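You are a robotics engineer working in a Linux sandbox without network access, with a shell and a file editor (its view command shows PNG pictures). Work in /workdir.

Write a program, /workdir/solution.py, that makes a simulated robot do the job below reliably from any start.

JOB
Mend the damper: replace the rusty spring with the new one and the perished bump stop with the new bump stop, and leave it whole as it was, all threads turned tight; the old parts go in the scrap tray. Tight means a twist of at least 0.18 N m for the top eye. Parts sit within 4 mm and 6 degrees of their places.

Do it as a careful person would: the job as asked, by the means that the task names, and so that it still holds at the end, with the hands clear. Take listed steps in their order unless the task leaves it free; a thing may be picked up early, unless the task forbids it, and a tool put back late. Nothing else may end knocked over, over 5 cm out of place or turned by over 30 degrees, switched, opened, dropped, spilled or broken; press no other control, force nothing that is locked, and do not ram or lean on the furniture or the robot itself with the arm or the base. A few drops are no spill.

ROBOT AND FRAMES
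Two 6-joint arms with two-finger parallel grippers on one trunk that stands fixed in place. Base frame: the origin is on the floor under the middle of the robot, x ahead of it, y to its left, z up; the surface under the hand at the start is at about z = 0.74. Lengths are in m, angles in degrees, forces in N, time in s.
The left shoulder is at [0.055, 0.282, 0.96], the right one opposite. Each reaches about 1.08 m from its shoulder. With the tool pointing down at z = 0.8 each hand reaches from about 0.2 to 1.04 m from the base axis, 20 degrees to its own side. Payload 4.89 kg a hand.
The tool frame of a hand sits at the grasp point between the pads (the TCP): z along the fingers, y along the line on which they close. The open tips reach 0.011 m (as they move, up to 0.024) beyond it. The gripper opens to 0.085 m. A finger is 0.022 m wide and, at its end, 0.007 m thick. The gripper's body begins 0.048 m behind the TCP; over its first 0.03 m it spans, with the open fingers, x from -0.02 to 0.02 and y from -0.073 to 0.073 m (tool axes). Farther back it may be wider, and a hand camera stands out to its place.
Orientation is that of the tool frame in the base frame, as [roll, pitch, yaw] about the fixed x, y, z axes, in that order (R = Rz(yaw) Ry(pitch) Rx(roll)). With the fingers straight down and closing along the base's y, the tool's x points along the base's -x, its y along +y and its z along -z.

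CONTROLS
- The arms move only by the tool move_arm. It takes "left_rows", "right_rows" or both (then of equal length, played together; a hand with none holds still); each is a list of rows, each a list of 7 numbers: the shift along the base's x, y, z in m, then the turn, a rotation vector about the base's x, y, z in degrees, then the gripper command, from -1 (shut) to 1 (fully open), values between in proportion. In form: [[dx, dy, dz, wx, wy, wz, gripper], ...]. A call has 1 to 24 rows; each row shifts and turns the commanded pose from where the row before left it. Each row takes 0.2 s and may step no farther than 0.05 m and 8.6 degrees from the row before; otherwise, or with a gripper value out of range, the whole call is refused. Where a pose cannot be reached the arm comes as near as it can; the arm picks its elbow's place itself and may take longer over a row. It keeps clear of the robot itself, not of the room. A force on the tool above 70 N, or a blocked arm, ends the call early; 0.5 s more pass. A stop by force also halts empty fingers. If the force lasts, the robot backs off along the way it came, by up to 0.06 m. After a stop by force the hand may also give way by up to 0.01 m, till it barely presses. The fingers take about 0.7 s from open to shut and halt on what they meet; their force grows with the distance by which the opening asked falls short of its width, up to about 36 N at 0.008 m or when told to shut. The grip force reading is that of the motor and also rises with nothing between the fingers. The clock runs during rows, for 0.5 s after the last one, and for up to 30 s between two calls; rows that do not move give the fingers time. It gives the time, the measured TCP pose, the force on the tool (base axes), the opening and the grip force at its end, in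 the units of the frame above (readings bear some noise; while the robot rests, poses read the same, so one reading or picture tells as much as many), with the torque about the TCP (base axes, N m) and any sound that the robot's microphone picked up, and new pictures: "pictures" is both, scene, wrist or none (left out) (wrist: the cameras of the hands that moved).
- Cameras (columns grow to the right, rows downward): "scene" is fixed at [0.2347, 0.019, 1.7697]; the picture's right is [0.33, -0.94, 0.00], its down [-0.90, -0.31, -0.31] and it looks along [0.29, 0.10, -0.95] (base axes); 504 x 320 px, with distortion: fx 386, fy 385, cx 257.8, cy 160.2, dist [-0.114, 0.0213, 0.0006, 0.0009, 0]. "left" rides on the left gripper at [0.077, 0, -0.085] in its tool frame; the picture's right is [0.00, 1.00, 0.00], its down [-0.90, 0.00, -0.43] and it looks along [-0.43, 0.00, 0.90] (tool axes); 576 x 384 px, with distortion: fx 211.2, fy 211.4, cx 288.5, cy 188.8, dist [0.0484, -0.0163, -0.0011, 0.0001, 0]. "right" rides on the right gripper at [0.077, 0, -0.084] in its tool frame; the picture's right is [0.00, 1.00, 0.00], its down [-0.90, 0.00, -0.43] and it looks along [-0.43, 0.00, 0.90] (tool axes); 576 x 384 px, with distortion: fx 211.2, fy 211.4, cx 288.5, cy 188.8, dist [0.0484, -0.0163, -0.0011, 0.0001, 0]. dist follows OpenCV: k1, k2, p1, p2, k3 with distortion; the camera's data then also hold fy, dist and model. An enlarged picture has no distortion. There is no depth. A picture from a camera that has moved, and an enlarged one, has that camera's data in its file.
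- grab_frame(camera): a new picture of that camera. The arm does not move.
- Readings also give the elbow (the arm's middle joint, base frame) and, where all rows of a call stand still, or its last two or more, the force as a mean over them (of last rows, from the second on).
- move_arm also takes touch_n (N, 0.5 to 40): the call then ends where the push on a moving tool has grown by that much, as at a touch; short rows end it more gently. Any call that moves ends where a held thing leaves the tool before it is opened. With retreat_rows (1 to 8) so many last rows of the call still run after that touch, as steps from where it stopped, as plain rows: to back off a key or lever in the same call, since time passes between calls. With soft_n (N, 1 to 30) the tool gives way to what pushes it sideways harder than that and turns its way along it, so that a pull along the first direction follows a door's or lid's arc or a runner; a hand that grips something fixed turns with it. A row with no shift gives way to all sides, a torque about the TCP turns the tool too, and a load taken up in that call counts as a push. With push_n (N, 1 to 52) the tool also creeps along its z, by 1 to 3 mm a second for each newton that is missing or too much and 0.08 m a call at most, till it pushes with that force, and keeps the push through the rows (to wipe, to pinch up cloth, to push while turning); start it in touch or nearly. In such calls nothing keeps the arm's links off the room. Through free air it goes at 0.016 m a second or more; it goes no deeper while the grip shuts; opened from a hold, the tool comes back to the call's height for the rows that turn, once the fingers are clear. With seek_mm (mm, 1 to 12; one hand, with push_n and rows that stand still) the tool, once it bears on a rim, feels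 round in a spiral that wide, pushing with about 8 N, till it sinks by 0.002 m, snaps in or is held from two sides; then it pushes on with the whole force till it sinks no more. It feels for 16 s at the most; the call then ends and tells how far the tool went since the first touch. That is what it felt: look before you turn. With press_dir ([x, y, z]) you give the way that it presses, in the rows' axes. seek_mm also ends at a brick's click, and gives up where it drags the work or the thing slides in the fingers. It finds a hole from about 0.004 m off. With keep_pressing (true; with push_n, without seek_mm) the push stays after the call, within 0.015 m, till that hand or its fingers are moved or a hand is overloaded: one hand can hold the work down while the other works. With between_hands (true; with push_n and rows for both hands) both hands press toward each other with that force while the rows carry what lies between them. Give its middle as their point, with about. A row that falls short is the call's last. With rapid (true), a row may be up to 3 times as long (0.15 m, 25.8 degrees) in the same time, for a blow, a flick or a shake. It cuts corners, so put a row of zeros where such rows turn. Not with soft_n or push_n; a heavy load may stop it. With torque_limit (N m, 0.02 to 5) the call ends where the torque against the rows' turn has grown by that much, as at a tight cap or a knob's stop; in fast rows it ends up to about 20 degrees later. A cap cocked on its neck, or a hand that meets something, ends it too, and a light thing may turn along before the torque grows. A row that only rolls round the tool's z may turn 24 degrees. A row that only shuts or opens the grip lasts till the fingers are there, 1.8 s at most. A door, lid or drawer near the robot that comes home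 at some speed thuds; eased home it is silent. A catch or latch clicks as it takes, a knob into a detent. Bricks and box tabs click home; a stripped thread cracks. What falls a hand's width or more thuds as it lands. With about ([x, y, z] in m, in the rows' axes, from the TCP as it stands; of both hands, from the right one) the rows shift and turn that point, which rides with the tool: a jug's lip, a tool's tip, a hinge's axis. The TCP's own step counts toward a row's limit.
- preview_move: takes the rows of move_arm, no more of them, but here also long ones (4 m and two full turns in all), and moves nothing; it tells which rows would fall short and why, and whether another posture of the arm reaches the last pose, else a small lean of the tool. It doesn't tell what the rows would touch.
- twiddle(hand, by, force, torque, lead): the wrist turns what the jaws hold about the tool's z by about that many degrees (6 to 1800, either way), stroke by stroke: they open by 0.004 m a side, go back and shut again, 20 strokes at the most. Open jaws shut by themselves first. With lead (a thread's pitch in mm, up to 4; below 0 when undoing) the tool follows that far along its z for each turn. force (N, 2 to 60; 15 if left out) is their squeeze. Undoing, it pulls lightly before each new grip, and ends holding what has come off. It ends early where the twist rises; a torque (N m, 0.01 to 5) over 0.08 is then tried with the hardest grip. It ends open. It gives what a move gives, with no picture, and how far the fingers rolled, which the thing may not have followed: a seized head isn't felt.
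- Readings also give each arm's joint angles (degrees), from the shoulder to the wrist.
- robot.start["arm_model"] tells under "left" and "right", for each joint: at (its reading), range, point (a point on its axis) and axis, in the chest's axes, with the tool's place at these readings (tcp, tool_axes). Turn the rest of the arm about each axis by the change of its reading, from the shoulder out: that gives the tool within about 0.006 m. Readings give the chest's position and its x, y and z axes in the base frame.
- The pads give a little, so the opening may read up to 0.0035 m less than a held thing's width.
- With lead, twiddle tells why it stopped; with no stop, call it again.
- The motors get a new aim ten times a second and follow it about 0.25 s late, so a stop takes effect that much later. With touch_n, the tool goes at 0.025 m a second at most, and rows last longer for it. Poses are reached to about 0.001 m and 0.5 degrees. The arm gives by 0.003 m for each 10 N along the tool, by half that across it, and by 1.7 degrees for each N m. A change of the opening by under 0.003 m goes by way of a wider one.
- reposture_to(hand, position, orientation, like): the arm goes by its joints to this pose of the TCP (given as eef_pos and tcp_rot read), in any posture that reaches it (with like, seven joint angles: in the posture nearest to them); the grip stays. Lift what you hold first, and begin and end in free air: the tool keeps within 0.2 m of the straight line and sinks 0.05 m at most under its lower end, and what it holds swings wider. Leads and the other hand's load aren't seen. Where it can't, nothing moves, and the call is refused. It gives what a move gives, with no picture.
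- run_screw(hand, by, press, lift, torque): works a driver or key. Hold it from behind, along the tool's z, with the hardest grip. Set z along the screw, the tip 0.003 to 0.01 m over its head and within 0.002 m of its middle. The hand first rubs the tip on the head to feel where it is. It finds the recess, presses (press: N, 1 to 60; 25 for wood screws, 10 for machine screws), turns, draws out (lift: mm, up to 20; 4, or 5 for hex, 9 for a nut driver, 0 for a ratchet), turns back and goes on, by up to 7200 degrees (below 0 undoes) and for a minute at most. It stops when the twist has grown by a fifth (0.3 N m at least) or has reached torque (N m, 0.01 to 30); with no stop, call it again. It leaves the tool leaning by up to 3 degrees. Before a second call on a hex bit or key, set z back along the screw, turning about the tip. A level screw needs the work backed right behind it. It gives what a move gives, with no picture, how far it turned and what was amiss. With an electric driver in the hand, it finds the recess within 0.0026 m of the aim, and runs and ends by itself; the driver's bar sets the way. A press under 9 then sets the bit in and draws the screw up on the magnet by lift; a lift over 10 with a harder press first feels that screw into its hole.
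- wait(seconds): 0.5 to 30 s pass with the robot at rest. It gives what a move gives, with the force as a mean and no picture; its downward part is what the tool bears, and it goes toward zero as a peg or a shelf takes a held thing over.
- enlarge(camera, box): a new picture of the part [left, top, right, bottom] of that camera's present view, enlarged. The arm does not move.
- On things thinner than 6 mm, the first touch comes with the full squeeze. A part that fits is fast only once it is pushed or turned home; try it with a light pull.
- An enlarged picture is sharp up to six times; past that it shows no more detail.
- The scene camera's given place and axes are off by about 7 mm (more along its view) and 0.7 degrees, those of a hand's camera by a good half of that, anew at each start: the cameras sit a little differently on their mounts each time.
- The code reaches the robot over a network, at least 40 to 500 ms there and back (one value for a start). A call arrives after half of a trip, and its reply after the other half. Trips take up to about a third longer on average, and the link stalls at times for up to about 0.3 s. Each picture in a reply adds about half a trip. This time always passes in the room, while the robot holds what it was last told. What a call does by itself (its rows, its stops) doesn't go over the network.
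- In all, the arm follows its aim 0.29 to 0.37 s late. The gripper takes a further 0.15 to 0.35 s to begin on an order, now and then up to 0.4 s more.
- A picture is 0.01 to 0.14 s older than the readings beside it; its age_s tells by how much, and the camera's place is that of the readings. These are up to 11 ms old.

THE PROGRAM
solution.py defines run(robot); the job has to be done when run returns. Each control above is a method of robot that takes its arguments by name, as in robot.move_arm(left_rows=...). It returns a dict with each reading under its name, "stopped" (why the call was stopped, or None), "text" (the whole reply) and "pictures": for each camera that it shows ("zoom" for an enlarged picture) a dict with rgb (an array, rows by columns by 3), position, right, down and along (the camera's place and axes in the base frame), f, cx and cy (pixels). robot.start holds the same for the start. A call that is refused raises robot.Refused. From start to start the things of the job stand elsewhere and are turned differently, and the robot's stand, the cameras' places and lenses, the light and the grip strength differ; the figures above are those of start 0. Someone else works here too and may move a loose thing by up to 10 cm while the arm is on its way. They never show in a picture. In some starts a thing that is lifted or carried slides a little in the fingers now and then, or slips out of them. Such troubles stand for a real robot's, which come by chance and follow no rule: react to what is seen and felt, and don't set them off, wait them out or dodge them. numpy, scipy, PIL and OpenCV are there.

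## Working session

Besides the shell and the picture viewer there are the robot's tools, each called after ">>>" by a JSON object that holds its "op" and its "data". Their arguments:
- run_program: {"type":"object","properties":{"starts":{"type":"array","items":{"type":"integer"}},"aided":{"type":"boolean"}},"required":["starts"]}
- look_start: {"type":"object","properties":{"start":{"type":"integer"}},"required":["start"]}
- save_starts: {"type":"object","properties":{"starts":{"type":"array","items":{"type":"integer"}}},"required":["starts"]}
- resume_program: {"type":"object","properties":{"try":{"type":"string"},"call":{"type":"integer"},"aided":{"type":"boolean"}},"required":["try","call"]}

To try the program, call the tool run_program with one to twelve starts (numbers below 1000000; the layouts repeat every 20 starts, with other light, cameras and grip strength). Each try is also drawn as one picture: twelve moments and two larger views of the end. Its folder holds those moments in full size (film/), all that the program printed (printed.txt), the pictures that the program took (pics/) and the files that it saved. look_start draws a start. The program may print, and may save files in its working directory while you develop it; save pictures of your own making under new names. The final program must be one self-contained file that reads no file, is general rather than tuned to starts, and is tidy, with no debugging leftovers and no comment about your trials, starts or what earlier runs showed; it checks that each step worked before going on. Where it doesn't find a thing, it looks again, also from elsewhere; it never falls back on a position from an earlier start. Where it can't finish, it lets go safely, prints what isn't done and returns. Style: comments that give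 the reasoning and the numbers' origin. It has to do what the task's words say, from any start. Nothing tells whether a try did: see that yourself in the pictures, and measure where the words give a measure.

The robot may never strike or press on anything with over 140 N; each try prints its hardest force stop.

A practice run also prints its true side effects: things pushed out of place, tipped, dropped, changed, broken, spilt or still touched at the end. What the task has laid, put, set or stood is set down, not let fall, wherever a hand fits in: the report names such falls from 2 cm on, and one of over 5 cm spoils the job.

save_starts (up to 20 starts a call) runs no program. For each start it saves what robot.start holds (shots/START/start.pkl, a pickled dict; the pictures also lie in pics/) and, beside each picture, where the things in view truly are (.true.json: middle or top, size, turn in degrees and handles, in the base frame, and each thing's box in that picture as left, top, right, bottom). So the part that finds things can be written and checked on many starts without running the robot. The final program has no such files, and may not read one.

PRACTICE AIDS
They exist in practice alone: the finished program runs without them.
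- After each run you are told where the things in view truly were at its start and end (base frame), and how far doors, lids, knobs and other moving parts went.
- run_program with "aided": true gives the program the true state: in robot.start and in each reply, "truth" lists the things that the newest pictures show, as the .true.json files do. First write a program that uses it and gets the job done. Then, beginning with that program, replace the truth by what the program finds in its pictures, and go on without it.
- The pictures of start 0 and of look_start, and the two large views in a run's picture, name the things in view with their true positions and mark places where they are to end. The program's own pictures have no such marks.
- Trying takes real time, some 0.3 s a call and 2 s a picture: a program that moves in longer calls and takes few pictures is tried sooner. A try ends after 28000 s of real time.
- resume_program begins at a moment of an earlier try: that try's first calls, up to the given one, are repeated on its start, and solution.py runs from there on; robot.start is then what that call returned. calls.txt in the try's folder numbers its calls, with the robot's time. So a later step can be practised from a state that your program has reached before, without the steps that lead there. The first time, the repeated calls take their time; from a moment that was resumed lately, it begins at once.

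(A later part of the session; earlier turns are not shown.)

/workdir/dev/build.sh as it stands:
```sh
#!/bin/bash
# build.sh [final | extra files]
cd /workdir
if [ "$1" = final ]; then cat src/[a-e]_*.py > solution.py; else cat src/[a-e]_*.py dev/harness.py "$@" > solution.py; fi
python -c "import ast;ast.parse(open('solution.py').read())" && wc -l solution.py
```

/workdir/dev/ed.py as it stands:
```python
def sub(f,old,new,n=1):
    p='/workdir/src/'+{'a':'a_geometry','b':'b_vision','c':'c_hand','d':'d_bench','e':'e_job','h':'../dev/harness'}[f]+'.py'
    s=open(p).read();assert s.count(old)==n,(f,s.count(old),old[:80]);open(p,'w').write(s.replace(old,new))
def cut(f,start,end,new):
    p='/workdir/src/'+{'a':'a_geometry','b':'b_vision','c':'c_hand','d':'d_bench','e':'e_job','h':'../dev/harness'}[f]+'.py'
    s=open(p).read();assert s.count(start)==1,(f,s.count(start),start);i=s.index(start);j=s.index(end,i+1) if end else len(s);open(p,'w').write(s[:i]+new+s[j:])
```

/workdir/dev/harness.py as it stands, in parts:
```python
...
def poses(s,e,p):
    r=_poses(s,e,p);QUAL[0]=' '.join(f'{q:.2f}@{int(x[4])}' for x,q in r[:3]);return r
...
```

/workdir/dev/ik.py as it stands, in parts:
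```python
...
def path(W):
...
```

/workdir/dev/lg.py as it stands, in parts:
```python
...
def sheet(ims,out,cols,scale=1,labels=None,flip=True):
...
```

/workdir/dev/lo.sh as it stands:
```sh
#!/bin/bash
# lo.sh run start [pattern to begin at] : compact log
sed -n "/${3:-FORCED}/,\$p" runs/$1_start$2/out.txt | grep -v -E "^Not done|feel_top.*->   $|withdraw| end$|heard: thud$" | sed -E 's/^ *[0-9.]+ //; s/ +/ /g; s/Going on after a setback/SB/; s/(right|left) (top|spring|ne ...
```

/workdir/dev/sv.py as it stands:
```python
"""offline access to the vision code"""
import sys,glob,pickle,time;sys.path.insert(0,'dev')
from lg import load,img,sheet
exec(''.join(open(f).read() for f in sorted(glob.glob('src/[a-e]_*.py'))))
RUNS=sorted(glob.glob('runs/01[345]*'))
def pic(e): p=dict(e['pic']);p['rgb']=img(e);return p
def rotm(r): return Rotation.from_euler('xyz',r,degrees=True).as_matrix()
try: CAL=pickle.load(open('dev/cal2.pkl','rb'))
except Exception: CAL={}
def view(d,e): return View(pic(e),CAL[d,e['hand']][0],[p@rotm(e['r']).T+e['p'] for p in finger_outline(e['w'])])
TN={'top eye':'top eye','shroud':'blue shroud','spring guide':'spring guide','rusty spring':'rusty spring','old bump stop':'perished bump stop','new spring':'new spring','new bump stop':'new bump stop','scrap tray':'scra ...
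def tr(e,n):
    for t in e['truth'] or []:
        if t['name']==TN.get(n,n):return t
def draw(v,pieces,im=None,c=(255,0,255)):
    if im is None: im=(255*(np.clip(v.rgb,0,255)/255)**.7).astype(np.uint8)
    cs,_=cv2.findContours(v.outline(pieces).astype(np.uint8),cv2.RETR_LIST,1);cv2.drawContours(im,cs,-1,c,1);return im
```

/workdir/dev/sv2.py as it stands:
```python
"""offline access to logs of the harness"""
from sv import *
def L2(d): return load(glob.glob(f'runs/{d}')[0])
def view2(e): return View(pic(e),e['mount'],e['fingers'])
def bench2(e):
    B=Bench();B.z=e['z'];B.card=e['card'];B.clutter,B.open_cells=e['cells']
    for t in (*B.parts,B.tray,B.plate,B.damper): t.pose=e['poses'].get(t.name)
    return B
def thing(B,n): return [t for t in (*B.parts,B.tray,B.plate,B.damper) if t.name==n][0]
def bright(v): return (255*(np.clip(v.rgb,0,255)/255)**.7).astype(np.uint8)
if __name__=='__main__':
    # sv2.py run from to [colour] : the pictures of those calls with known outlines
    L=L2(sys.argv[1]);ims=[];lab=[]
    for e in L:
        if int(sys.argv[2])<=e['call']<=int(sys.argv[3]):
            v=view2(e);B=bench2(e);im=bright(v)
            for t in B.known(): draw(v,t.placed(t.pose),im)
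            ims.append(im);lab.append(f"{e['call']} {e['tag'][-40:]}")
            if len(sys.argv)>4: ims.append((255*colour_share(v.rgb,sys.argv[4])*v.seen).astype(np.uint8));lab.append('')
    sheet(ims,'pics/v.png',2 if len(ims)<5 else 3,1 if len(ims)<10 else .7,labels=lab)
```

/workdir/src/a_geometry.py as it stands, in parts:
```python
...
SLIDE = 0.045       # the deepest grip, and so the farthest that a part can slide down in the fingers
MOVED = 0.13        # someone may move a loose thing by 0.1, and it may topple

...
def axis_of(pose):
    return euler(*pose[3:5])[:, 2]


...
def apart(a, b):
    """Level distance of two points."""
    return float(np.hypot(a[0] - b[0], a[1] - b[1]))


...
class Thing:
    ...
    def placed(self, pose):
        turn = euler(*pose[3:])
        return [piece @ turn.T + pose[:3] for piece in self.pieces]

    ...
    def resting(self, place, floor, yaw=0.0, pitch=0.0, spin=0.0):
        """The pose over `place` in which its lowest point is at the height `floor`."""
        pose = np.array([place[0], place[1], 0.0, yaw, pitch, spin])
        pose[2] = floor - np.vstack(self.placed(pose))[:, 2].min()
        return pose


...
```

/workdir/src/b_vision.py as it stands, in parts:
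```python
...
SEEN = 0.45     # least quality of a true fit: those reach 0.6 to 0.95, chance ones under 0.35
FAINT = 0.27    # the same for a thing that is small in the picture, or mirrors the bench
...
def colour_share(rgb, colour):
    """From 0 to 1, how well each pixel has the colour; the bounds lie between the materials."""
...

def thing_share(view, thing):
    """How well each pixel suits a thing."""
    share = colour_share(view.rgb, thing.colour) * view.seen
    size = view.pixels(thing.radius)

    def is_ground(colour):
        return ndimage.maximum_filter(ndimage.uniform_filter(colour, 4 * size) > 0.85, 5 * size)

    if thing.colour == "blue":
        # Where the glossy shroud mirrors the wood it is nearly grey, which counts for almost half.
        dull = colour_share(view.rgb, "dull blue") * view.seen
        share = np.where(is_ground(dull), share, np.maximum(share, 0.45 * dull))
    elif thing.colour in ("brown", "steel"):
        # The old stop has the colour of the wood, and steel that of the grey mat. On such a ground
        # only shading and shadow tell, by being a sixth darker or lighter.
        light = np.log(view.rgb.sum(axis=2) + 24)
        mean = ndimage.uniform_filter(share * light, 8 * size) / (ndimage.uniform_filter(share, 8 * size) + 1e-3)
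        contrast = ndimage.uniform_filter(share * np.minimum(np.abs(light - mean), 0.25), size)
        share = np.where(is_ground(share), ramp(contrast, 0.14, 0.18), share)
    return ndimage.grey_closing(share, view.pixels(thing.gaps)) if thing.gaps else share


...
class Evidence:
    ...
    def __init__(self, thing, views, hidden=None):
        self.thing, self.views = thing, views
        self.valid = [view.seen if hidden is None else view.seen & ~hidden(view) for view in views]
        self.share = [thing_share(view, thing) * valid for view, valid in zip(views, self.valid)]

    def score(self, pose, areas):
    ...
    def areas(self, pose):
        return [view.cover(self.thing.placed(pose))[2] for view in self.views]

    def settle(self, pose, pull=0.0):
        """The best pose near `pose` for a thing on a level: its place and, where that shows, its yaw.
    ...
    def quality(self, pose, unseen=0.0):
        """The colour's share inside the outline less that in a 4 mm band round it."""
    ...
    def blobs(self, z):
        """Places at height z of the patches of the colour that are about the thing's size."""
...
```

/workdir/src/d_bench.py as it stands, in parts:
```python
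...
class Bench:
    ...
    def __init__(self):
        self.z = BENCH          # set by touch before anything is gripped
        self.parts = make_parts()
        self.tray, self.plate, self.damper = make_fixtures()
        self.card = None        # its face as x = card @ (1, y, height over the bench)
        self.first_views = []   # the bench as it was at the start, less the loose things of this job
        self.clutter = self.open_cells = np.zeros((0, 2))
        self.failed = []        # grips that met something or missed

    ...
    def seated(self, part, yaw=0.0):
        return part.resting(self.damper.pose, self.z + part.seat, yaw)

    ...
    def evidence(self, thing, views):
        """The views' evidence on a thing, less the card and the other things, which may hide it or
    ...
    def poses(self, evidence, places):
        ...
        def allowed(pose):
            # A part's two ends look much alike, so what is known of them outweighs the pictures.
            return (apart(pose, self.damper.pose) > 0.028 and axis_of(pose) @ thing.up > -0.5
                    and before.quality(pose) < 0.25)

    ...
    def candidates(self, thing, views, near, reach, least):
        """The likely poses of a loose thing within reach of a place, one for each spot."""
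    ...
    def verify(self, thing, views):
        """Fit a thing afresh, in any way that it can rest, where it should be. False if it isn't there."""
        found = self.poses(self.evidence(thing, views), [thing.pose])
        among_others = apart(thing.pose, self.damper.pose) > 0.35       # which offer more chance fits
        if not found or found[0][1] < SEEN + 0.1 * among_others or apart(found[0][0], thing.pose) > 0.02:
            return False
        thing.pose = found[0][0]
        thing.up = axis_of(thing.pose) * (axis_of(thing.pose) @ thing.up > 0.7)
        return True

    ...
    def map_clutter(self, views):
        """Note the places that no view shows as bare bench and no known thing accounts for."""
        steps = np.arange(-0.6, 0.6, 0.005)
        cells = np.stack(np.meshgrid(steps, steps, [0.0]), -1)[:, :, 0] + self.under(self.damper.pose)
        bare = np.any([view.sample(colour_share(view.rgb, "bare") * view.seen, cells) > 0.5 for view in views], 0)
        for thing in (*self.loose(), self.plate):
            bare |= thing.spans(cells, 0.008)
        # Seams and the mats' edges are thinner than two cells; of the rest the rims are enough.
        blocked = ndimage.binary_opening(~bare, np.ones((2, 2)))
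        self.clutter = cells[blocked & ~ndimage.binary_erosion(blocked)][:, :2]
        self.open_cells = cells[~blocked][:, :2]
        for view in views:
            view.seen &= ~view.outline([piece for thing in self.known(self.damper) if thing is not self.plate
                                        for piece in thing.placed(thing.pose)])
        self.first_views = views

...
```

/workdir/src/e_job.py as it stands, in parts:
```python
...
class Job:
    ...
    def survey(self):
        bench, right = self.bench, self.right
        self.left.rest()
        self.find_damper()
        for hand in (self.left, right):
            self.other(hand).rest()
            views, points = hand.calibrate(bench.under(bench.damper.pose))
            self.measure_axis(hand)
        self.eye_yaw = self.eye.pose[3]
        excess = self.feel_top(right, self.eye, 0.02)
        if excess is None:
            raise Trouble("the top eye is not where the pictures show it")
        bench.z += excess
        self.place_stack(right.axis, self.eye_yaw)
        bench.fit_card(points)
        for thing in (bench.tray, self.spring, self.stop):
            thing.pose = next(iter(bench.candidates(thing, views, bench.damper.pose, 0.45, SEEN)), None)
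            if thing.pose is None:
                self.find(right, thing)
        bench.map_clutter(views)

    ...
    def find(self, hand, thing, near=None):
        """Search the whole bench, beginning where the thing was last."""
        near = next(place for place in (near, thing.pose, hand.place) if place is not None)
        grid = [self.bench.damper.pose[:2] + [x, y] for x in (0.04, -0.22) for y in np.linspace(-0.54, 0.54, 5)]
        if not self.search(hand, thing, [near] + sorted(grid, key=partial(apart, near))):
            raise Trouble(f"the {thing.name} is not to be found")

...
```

```bash
cd /workdir; cat > /tmp/c4.py <<'E'
import sys;sys.path.insert(0,'dev')
from sv2 import *
L=L2('036_start141')
cal=[e for e in L if e['tag']=='survey' and e['hand']=='right'][-6:]
print([(e['call'],e['tag'],e['hand']) for e in L[:22]])
nxt=[e for e in L if e['call']>55][0]
B=bench2(nxt);T=thing(B,'new spring');T.pose=None;thing(B,'new bump stop').pose=None
B.eye=None
V=[view2(e) for e in cal];ev=B.evidence(T,V)
for h in(T.height/2,T.radius): print(h,[ (p[:2]*1e3).round().tolist() for p in ev.blobs(B.z+h) if apart(p,B.damper.pose)<.45])
true=T.resting([.658,-.013],B.z);print('true q',ev.quality(true),ev.score(true,ev.areas(true)),ev.settle(true))
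pl=[p for h in(T.height/2,T.radius) for p in ev.blobs(B.z+h) if apart(p,B.damper.pose)<.45]
for p,q in B.poses(ev,pl): print((p*[1e3,1e3,1e3,1,1,1]).round(),round(q,2),round(ev.score(p,ev.areas(p)),2))
ims=[]
for v,s in zip(V,ev.share): ims+=[draw(v,T.placed(true)),(255*s).astype(np.uint8)]
sheet(ims,'pics/v.png',4,.7)
E
python /tmp/c4.py
```

```text
[(3, 'survey/find_damper', 'right'), (5, 'survey/find_damper', 'right'), (19, 'survey', 'left'), (19, 'survey', 'left'), (19, 'survey', 'left'), (19, 'survey', 'left'), (19, 'survey', 'left'), (19, 'survey', 'left'), (21, 'survey/measure_axis', 'left'), (24, 'survey/measure_axis', 'left'), (38, 'survey', 'right'), (38, 'survey', 'right'), (38, 'survey', 'right'), (38, 'survey', 'right'), (38, 'survey', 'right'), (38, 'survey', 'right'), (40, 'survey/measure_axis', 'right'), (43, 'survey/measure_axis', 'right'), (132, 'move', 'right'), (140, 'move/search/confirm', 'right'), (142, 'move/search/confirm', 'right'), (158, 'move', 'right')]
0.059 [[545.0, -418.0], [486.0, 298.0], [627.0, 231.0], [637.0, -11.0], [669.0, -385.0], [478.0, 338.0], [477.0, 296.0], [478.0, 253.0], [502.0, -305.0], [536.0, -474.0], [626.0, -6.0], [655.0, -355.0], [632.0, 227.0], [150.0, -117.0], [643.0, -5.0], [624.0, -191.0], [575.0, -311.0], [668.0, -353.0], [223.0, -284.0], [223.0, 164.0], [544.0, -394.0], [514.0, -510.0], [565.0, 265.0], [637.0, -14.0], [655.0, -76.0], [648.0, 312.0], [663.0, -388.0], [673.0, -377.0], [602.0, -341.0], [221.0, -162.0], [220.0, 78.0], [644.0, -38.0], [654.0, -3.0], [634.0, 60.0], [577.0, 218.0], [519.0, -330.0], [512.0, -493.0], [577.0, -442.0], [612.0, -494.0], [477.0, 222.0], [652.0, -378.0], [668.0, -411.0]]
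0.0175 [[557.0, -454.0], [492.0, 334.0], [599.0, -476.0], [648.0, 261.0], [658.0, -6.0], [668.0, 367.0], [694.0, -418.0], [490.0, 379.0], [489.0, 331.0], [490.0, 282.0], [549.0, 353.0], [517.0, -351.0], [658.0, -11.0], [690.0, -408.0], [650.0, 246.0], [662.0, -13.0], [641.0, -221.0], [586.0, -355.0], [690.0, -402.0], [197.0, -310.0], [197.0, 189.0], [554.0, -433.0], [577.0, 302.0], [600.0, -479.0], [658.0, -9.0], [678.0, -78.0], [670.0, 354.0], [687.0, -425.0], [696.0, -398.0], [617.0, -358.0], [191.0, -157.0], [190.0, 111.0], [663.0, -19.0], [675.0, 20.0], [653.0, 91.0], [589.0, 267.0], [537.0, -350.0], [602.0, -477.0], [490.0, 277.0], [488.0, 323.0], [688.0, -405.0], [706.0, -442.0], [573.0, 296.0], [599.0, 228.0]]
true q 0.4846776459600542 0.3549268783562206 [ 0.66040754 -0.01458893  0.79921549  0.          0.          0.        ]
[ 184. -191.  758.   90.   90.    0.] 0.55 0.8
[ 706. -426.  770.  127.   77.    0.] 0.52 1.33
[ 707. -426.  770.  128.   77.    0.] 0.52 1.33
[ 694. -410.  799.    0.    0.    0.] 0.52 0.8
[ 693. -409.  799.    0.    0.    0.] 0.52 0.8
[ 693. -409.  799.    0.    0.    0.] 0.52 0.8
[ 716. -440.  770.  307.   77.    0.] 0.49 0.94
[ 719. -445.  758.  126.   90.    0.] 0.49 1.12
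[ 719. -445.  758.  306.   90.    0.] 0.49 1.12
[ 686. -458.  770.  263.   77.    0.] 0.37 1.72
[ 685. -443.  770.   97.   77.    0.] 0.32 1.49
[ 695. -469.  758.   90.   90.    0.] 0.28 1.68
[ 695. -469.  758.  270.   90.    0.] 0.28 1.68
[ 536. -549.  799.    0.    0.    0.] 0.22 0.9
[ 534. -549.  799.    0.    0.    0.] 0.21 0.89
```

View /workdir/pics/v.png

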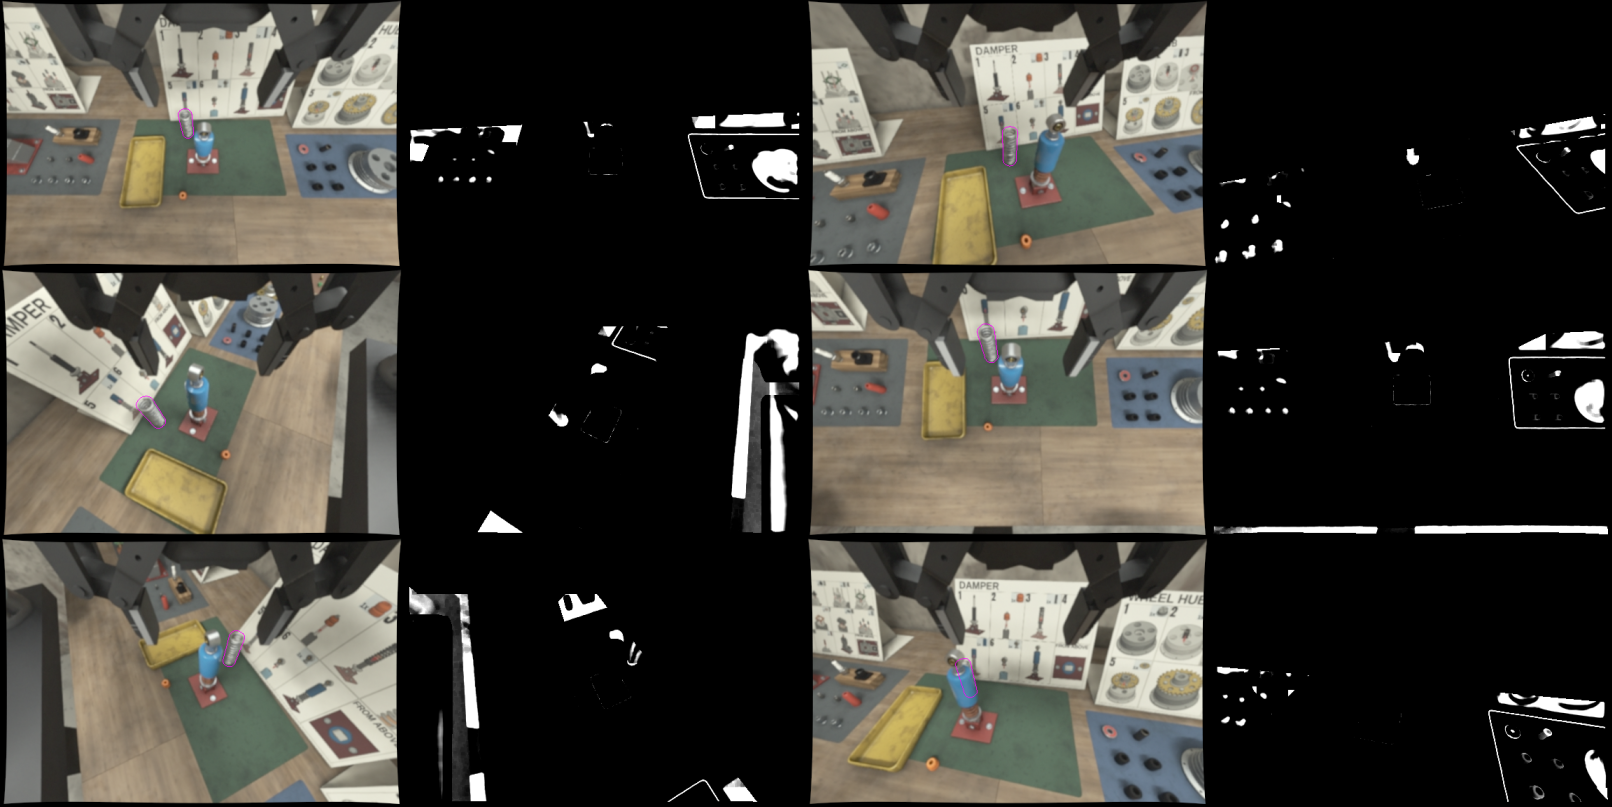

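```bash
cd /workdir; cat > /tmp/p.py <<'E'
import sys;sys.path.insert(0,'dev')
from ed import *
sub('b','''def thing_share(view, thing):
    """How well each pixel suits a thing."""
    share = colour_share(view.rgb, thing.colour) * view.seen
''','''def thing_share(view, thing, valid):
    """How well each of the valid pixels suits a thing."""
    share = colour_share(view.rgb, thing.colour) * valid
''')
sub('b','''"dull blue") * view.seen''','''"dull blue") * valid''')
sub('b','''thing_share(view, thing) * valid for''','''thing_share(view, thing, valid) * valid for''')
E
python /tmp/p.py
cat > dev/t_survey.py <<'E'
import sys;sys.path.insert(0,'dev')
from sv2 import *
for d in sorted(sum([glob.glob(f'runs/{r}*') for r in sys.argv[2:]],[]))[int(sys.argv[1])::2]:
    L=L2(d[5:])
    cal=[e for e in L if e['tag']=='survey' and e['hand']=='right'][-6:]
    nxt=[e for e in L if not e['tag'].startswith('survey')][0]
    B=bench2(nxt);V=[view2(e) for e in cal]
    for t in B.parts[:5]: t.pose=B.seated(t,90)
    TT=[B.tray,thing(B,'new spring'),thing(B,'new bump stop')]
    for T in TT: T.pose=None
    s=f"{d[5:].replace('start','')} edge {np.percentile(B.open_cells[:,0],[0,.5,1,2])*1e3-B.damper.pose[0]*1e3}".replace('  ',' ')
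    for T in TT:
        t=[tr(e,T.name) for e in L if tr(e,T.name)][0]
        c=B.candidates(T,V,B.damper.pose,.3,FAINT);ev=B.evidence(T,V)
        s+=' |'+''.join(f" {apart(p,t['centre'])*1e3:.0f}mm@{p[4]:.0f}:{ev.quality(p):.2f}" for p in c[:3]);T.pose=c[0] if c else None
    print(s,flush=True)
E
cat > /tmp/par.sh <<'E'
#!/bin/bash
f=$1;shift
(timeout 570 python $f 0 "$@" >/tmp/o0 2>&1 & timeout 570 python $f 1 "$@" > /tmp/o1 2>&1; wait); sort /tmp/o0 /tmp/o1 | sed 's/  */ /g'
E
chmod +x /tmp/par.sh; sed -i 's/^def bright/np.set_printoptions(precision=1,suppress=True,linewidth=200)\ndef bright/' dev/sv2.py; /tmp/par.sh dev/t_survey.py 032 036
```

```text
032_120 edge [-440. -360. -355. -350.] | 2mm@0:0.96 | 1mm@0:0.83 377mm@0:0.40 | 1mm@0:0.76
032_121 edge [-395. -360. -360. -350.] | 1mm@0:0.95 | 2mm@0:0.94 41mm@77:0.76 271mm@0:0.38 | 1mm@0:0.89
032_122 edge [-430. -365. -360. -355.] | 2mm@0:0.93 | 2mm@0:0.78 | 1mm@0:0.83
032_123 edge [-485. -385. -360. -355.] | 1mm@0:0.98 | 2mm@0:0.91 257mm@0:0.40 36mm@77:0.43 | 2mm@90:0.74
032_124 edge [-420. -360. -357. -350.] | 1mm@0:0.96 | 1mm@0:0.75 33mm@77:0.49 | 1mm@0:0.73
032_125 edge [-515. -380. -360. -355.] | 1mm@0:0.93 | 1mm@0:0.86 40mm@77:0.45 | 2mm@0:0.85
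032_126 edge [-440. -370. -360. -355.] | 2mm@0:0.96 | 3mm@0:0.75 33mm@77:0.40 | 2mm@0:0.80
032_127 edge [-490. -360. -360. -355.] | 0mm@0:0.95 | 1mm@0:0.85 33mm@77:0.39 | 0mm@0:0.76
032_128 edge [-435. -365. -360. -355.] | 1mm@0:0.95 | 2mm@0:0.95 40mm@77:0.70 | 1mm@0:0.73
032_129 edge [-435. -370. -360. -355.] | 1mm@0:0.95 | 1mm@0:0.81 457mm@0:0.42 27mm@77:0.31 | 0mm@0:0.84
032_130 edge [-410. -360. -355. -350.] | 1mm@0:0.97 | 1mm@0:0.88 45mm@90:0.41 | 1mm@0:0.76
032_131 edge [-440. -380. -360. -355.] | 2mm@0:0.94 | 0mm@0:0.84 | 1mm@0:0.84
036_132 edge [-435. -365. -360. -355.] | 2mm@0:0.96 | 1mm@0:0.80 | 1mm@90:0.74
036_133 edge [-550. -425. -385. -360.] | 1mm@0:0.91 | 1mm@0:0.80 427mm@0:0.42 | 1mm@0:0.78
036_134 edge [-435. -365. -360. -355.] | 1mm@0:0.96 | 1mm@0:0.90 323mm@0:0.37 34mm@77:0.33 | 2mm@0:0.76
036_135 edge [-390. -360. -360. -350.] | 2mm@0:0.95 | 1mm@0:0.83 297mm@0:0.38 34mm@77:0.40 | 1mm@0:0.77
036_136 edge [-440. -375. -360. -355.] | 1mm@0:0.96 | 2mm@0:0.93 40mm@77:0.62 | 2mm@0:0.80
036_137 edge [-445. -365. -360. -355.] | 0mm@0:0.96 | 0mm@0:0.89 44mm@90:0.44 | 0mm@0:0.85
036_138 edge [-500. -405. -365. -355.] | 1mm@0:0.95 | 1mm@0:0.94 39mm@77:0.42 | 1mm@0:0.86
036_139 edge [-480. -440. -403.8 -360. ] | 1mm@0:0.97 | 1mm@0:0.91 40mm@77:0.44 | 0mm@0:0.78
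036_140 edge [-445. -375. -360. -355.] | 2mm@0:0.94 | 1mm@0:0.86 | 2mm@0:0.81
036_141 edge [-430. -375. -365. -355.] | 0mm@0:0.92 | 2mm@0:0.93 39mm@77:0.75 | 1mm@0:0.90
036_142 edge [-440. -360. -360. -355.] | 0mm@0:0.98 | 1mm@0:0.78 29mm@77:0.32 | 2mm@0:0.87
036_143 edge [-470. -360. -360. -350.] | 1mm@0:0.97 | 1mm@0:0.93 34mm@77:0.44 258mm@0:0.38 | 1mm@0:0.74
```

```bash
cd /workdir; cat > /tmp/p.py <<'E'
import sys;sys.path.insert(0,'dev')
from ed import *
sub('e','''        for thing in (bench.tray, self.spring, self.stop):
            thing.pose = next(iter(bench.candidates(thing, views, bench.damper.pose, 0.45, SEEN)), None)
            if thing.pose is None:
                self.find(right, thing)
''','''        for thing in (bench.tray, self.spring, self.stop):
            thing.pose = next(iter(bench.candidates(thing, views, bench.damper.pose, OWN_AREA, SEEN)), None)
            self.find(right, thing)
''')
sub('a','''MOVED = 0.13 ''','''OWN_AREA = 0.33     # round the damper; the things of the neighbouring jobs lie beyond it
MOVED = 0.13 ''')
sub('d','''> 0.35       # which offer more chance fits''','''> OWN_AREA      # which offer more chance fits''')
sub('d','''        self.first_views = []   # the''','''        self.front = 0.0        # x of the bench's near edge
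        self.first_views = []   # the''')
sub('d','''            return (apart(pose, self.damper.pose) > 0.028 and axis_of(pose) @ thing.up > -0.5
                    and before.quality(pose) < 0.25)''','''            return (pose[0] > self.front and apart(pose, self.damper.pose) > 0.028
                    and axis_of(pose) @ thing.up > -0.5 and before.quality(pose) < 0.25)''')
sub('d','''        self.open_cells = cells[~blocked][:, :2]
''','''        self.open_cells = cells[~blocked][:, :2]
        self.front = np.percentile(self.open_cells[:, 0], 3)    # a few cells of the floor look like bench
''')
E
python /tmp/p.py; dev/build.sh;  dev/lo.sh 036 140 "slipped" | grep -v "^#[0-9]* >> the" | head -34; dev/lo.sh 036 137 "slipped" | head -14; dev/lo.sh 036 134 "rusty" | head -24
```

```text
1628 solution.py
SB: the spring guide slipped out of the fingers.
#191 candidates spring guide -> [[412, 130, 0, 0, 0], [188, 40, 10, 90, 0]] true [0.411, 0.13, 0.748] 
#195 search right spring guide -> True err [ 0.7 -0.3 0.5] rest [0. 0.] tilt 0 q 0.90@0 0.78@53 0.78@53 
#195 recover right spring guide -> False 
#199 search right spring guide -> True err [ 0.7 -0.4 0.5] rest [0. 0.] tilt 0 q 0.88@0 0.79@53 0.79@53 
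#200 choose right spring guide -> G([411.7 129.6 771. ] y-45 t0 o58 d0 p1) 
#211 take right spring guide -> w 0.0333 
#212 choose right spring guide -> G([355.9 -89.7 771. ] y90 t0 o54 d0 p1) 
#213 >> heard: thud | stopped in row 24 (right hand): the held thing left the tool
SB: the spring guide slipped out of the fingers.
#224 candidates spring guide -> [[378, -3, 0, 0, 0], [187, -123, 158, 53, 0]] true [0.377, -0.003, 0.748] 
#228 search right spring guide -> True err [ 1. -0.1 0.5] rest [0. 0.] tilt 0 q 0.91@0 0.78@53 0.78@53 
#228 recover right spring guide -> False 
#232 search right spring guide -> True err [ 1.1 -0.1 0.5] rest [0. 0.] tilt 0 q 0.90@0 0.79@53 0.79@53 
#233 choose right spring guide -> G([378.1 -3.1 771. ] y-45 t0 o58 d0 p1) 
#246 take right spring guide -> w 0.0348 
#247 choose right spring guide -> G([355.9 -89.7 771. ] y90 t0 o54 d0 p1) 
#260 search right spring guide -> True err [1.3 0.2 0.5] rest [0. 0.] tilt 0 q 0.91@0 0.79@53 0.79@53 
#261 choose right spring guide -> G([357.3 -89.8 780.3] y0 t0 o31 d0 p1) 
#271 search right spring guide -> True err [1.4 0. 0.5] rest [0. 0.] tilt 0 q 0.91@0 0.79@53 0.78@53 
#271 feel_way_up right spring guide -> err [1.4 0. 0.5] rest [0. 0.] tilt 0 up [0. 0. 1.] 
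#271 > move left rusty spring
#282 take left rusty spring -> w 0.0347 
#283 choose left rusty spring -> G([504.8 241.6 772.3] y38 t25 o51 d0 p1) 
#299 search left rusty spring -> True err [0.5 0.6 0.4] rest [90. 0.] tilt 90 q 0.85@90 0.73@77 0.30@0 
#299 > move left old bump stop
#306 take left old bump stop -> w 0.022 
#307 choose left old bump stop -> G([602.2 318.5 770. ] y38 t0 o38 d0 p1) 
#320 search left old bump stop -> True err [0. 0.6 0. ] rest [0. 0.] tilt 0 q 0.68@0 0.63@90 0.63@90 
#320 > move right new bump stop
#325 search right new bump stop -> True err [1.4 0.3 0. ] rest [0. 0.] tilt 0 q 0.91@0 0.81@90 0.81@90 
#326 choose right new bump stop -> G([ 586.4 -141.7 766. ] y-45 t0 o44 d0 p1) 
#338 take right new bump stop -> w 0.0222 
#346 thread_on right new bump stop 90 -> -0.0003 xy [-1. 0.7] 
SB: the new spring slipped out of the fingers.
#318 candidates new spring -> [[562, -172, 0, 0, 0], [583, -206, 120, 77, 0]] true [0.562, -0.172, 0.799] 
#322 search right new spring -> True err [-0.1 -0.3 0.2] rest [0. 0.] tilt 0 q 0.95@0 0.25@77 0.24@90 
#322 recover right new spring -> False 
#326 search right new spring -> True err [-0.2 -0.5 0.2] rest [0. 0.] tilt 0 q 0.95@0 0.25@77 0.23@90 
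#327 choose right new spring -> G([ 561.8 -172.5 838.2] y45 t0 o57 d0 p1) 
#345 take right new spring -> w 0.0352 
#350 thread_on right new spring 90 -> -0.0006 xy [0.2 0.1] 
#355 feel_top right new spring 0.0070 -> -0.0000 
#355 > move right spring guide
#359 search right spring guide -> True err [ 0.2 -0.3 0.7] rest [0. 0.] tilt 0 q 0.94@0 0.78@53 0.78@53 
#360 choose right spring guide -> G([ 496.2 -291.3 771.2] y-45 t0 o58 d0 p1) 
#375 take right spring guide -> w 0.0355 
#382 >> the right tool went since the first touch: [-0.0012, -0.0006, 0.0001] | stopped in row 3 (right hand): it sank and bears again, or is held fro
#195 > move left rusty spring
#208 take left rusty spring -> w 0.0343 
#209 choose left rusty spring -> G([503.7 193.8 772.2] y19 t25 o51 d0 p1) 
#225 confirm left rusty spring -> False err [-24.9 -2.7 0.4] rest [0. 0.] tilt 90 q 0.83@90 0.71@77 0.20@0 
#229 candidates rusty spring -> [[558, 206, 198, 90, 0]] true [0.556, 0.206, 0.761] 
#233 search left rusty spring -> True err [0.5 0.3 0.4] rest [90. 0.] tilt 90 q 0.83@90 0.70@77 0.21@0 
#233 > move left old bump stop
#242 take left old bump stop -> w 0.0221 
#243 choose left old bump stop -> G([630.4 237.6 770. ] y19 t0 o38 d0 p1) 
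#258 search left old bump stop -> True err [1.8 1.3 0.9] rest [90. 0.] tilt 0 q 0.64@90 0.63@0 0.63@90 
#258 > move right new bump stop
#263 search right new bump stop -> True err [0.9 1.1 0. ] rest [0. 0.] tilt 0 q 0.92@0 0.80@90 0.80@90 
#264 choose right new bump stop -> G([669.9 -74.9 766. ] y30 t0 o44 d0 p1) 
#279 take right new bump stop -> w 0.0211 
#285 >> the right tool went since the first touch: [-0.0019, 0.0003, -0.0608] | stopped in row 3 (right hand): it sank and bears again, or is held fro
#286 thread_on right new bump stop 90 -> -0.0009 xy [-1.1 0.5] 
#292 feel_top right new bump stop 0.0070 -> -0.0000 
#292 > move right new spring
#296 search right new spring -> True err [0.2 0.8 0. ] rest [0. 0.] tilt 0 q 0.94@0 0.32@77 0.32@77 
#297 choose right new spring -> G([617.4 3.5 833. ] y-45 t-30 o57 d-30 p0) 
#315 take right new spring -> w 0.0357 
#316 choose right new spring -> G([355.8 40.9 833. ] y90 t-30 o53 d0 p1) 
#332 search right new spring -> True err [0.3 0.4 0. ] rest [0. 0.] tilt 0 q 0.90@0 0.25@77 0.25@77 
#336 search right new spring -> True err [0.4 0.5 0. ] rest [0. 0.] tilt 0 q 0.90@0 0.25@77 0.25@77 
```

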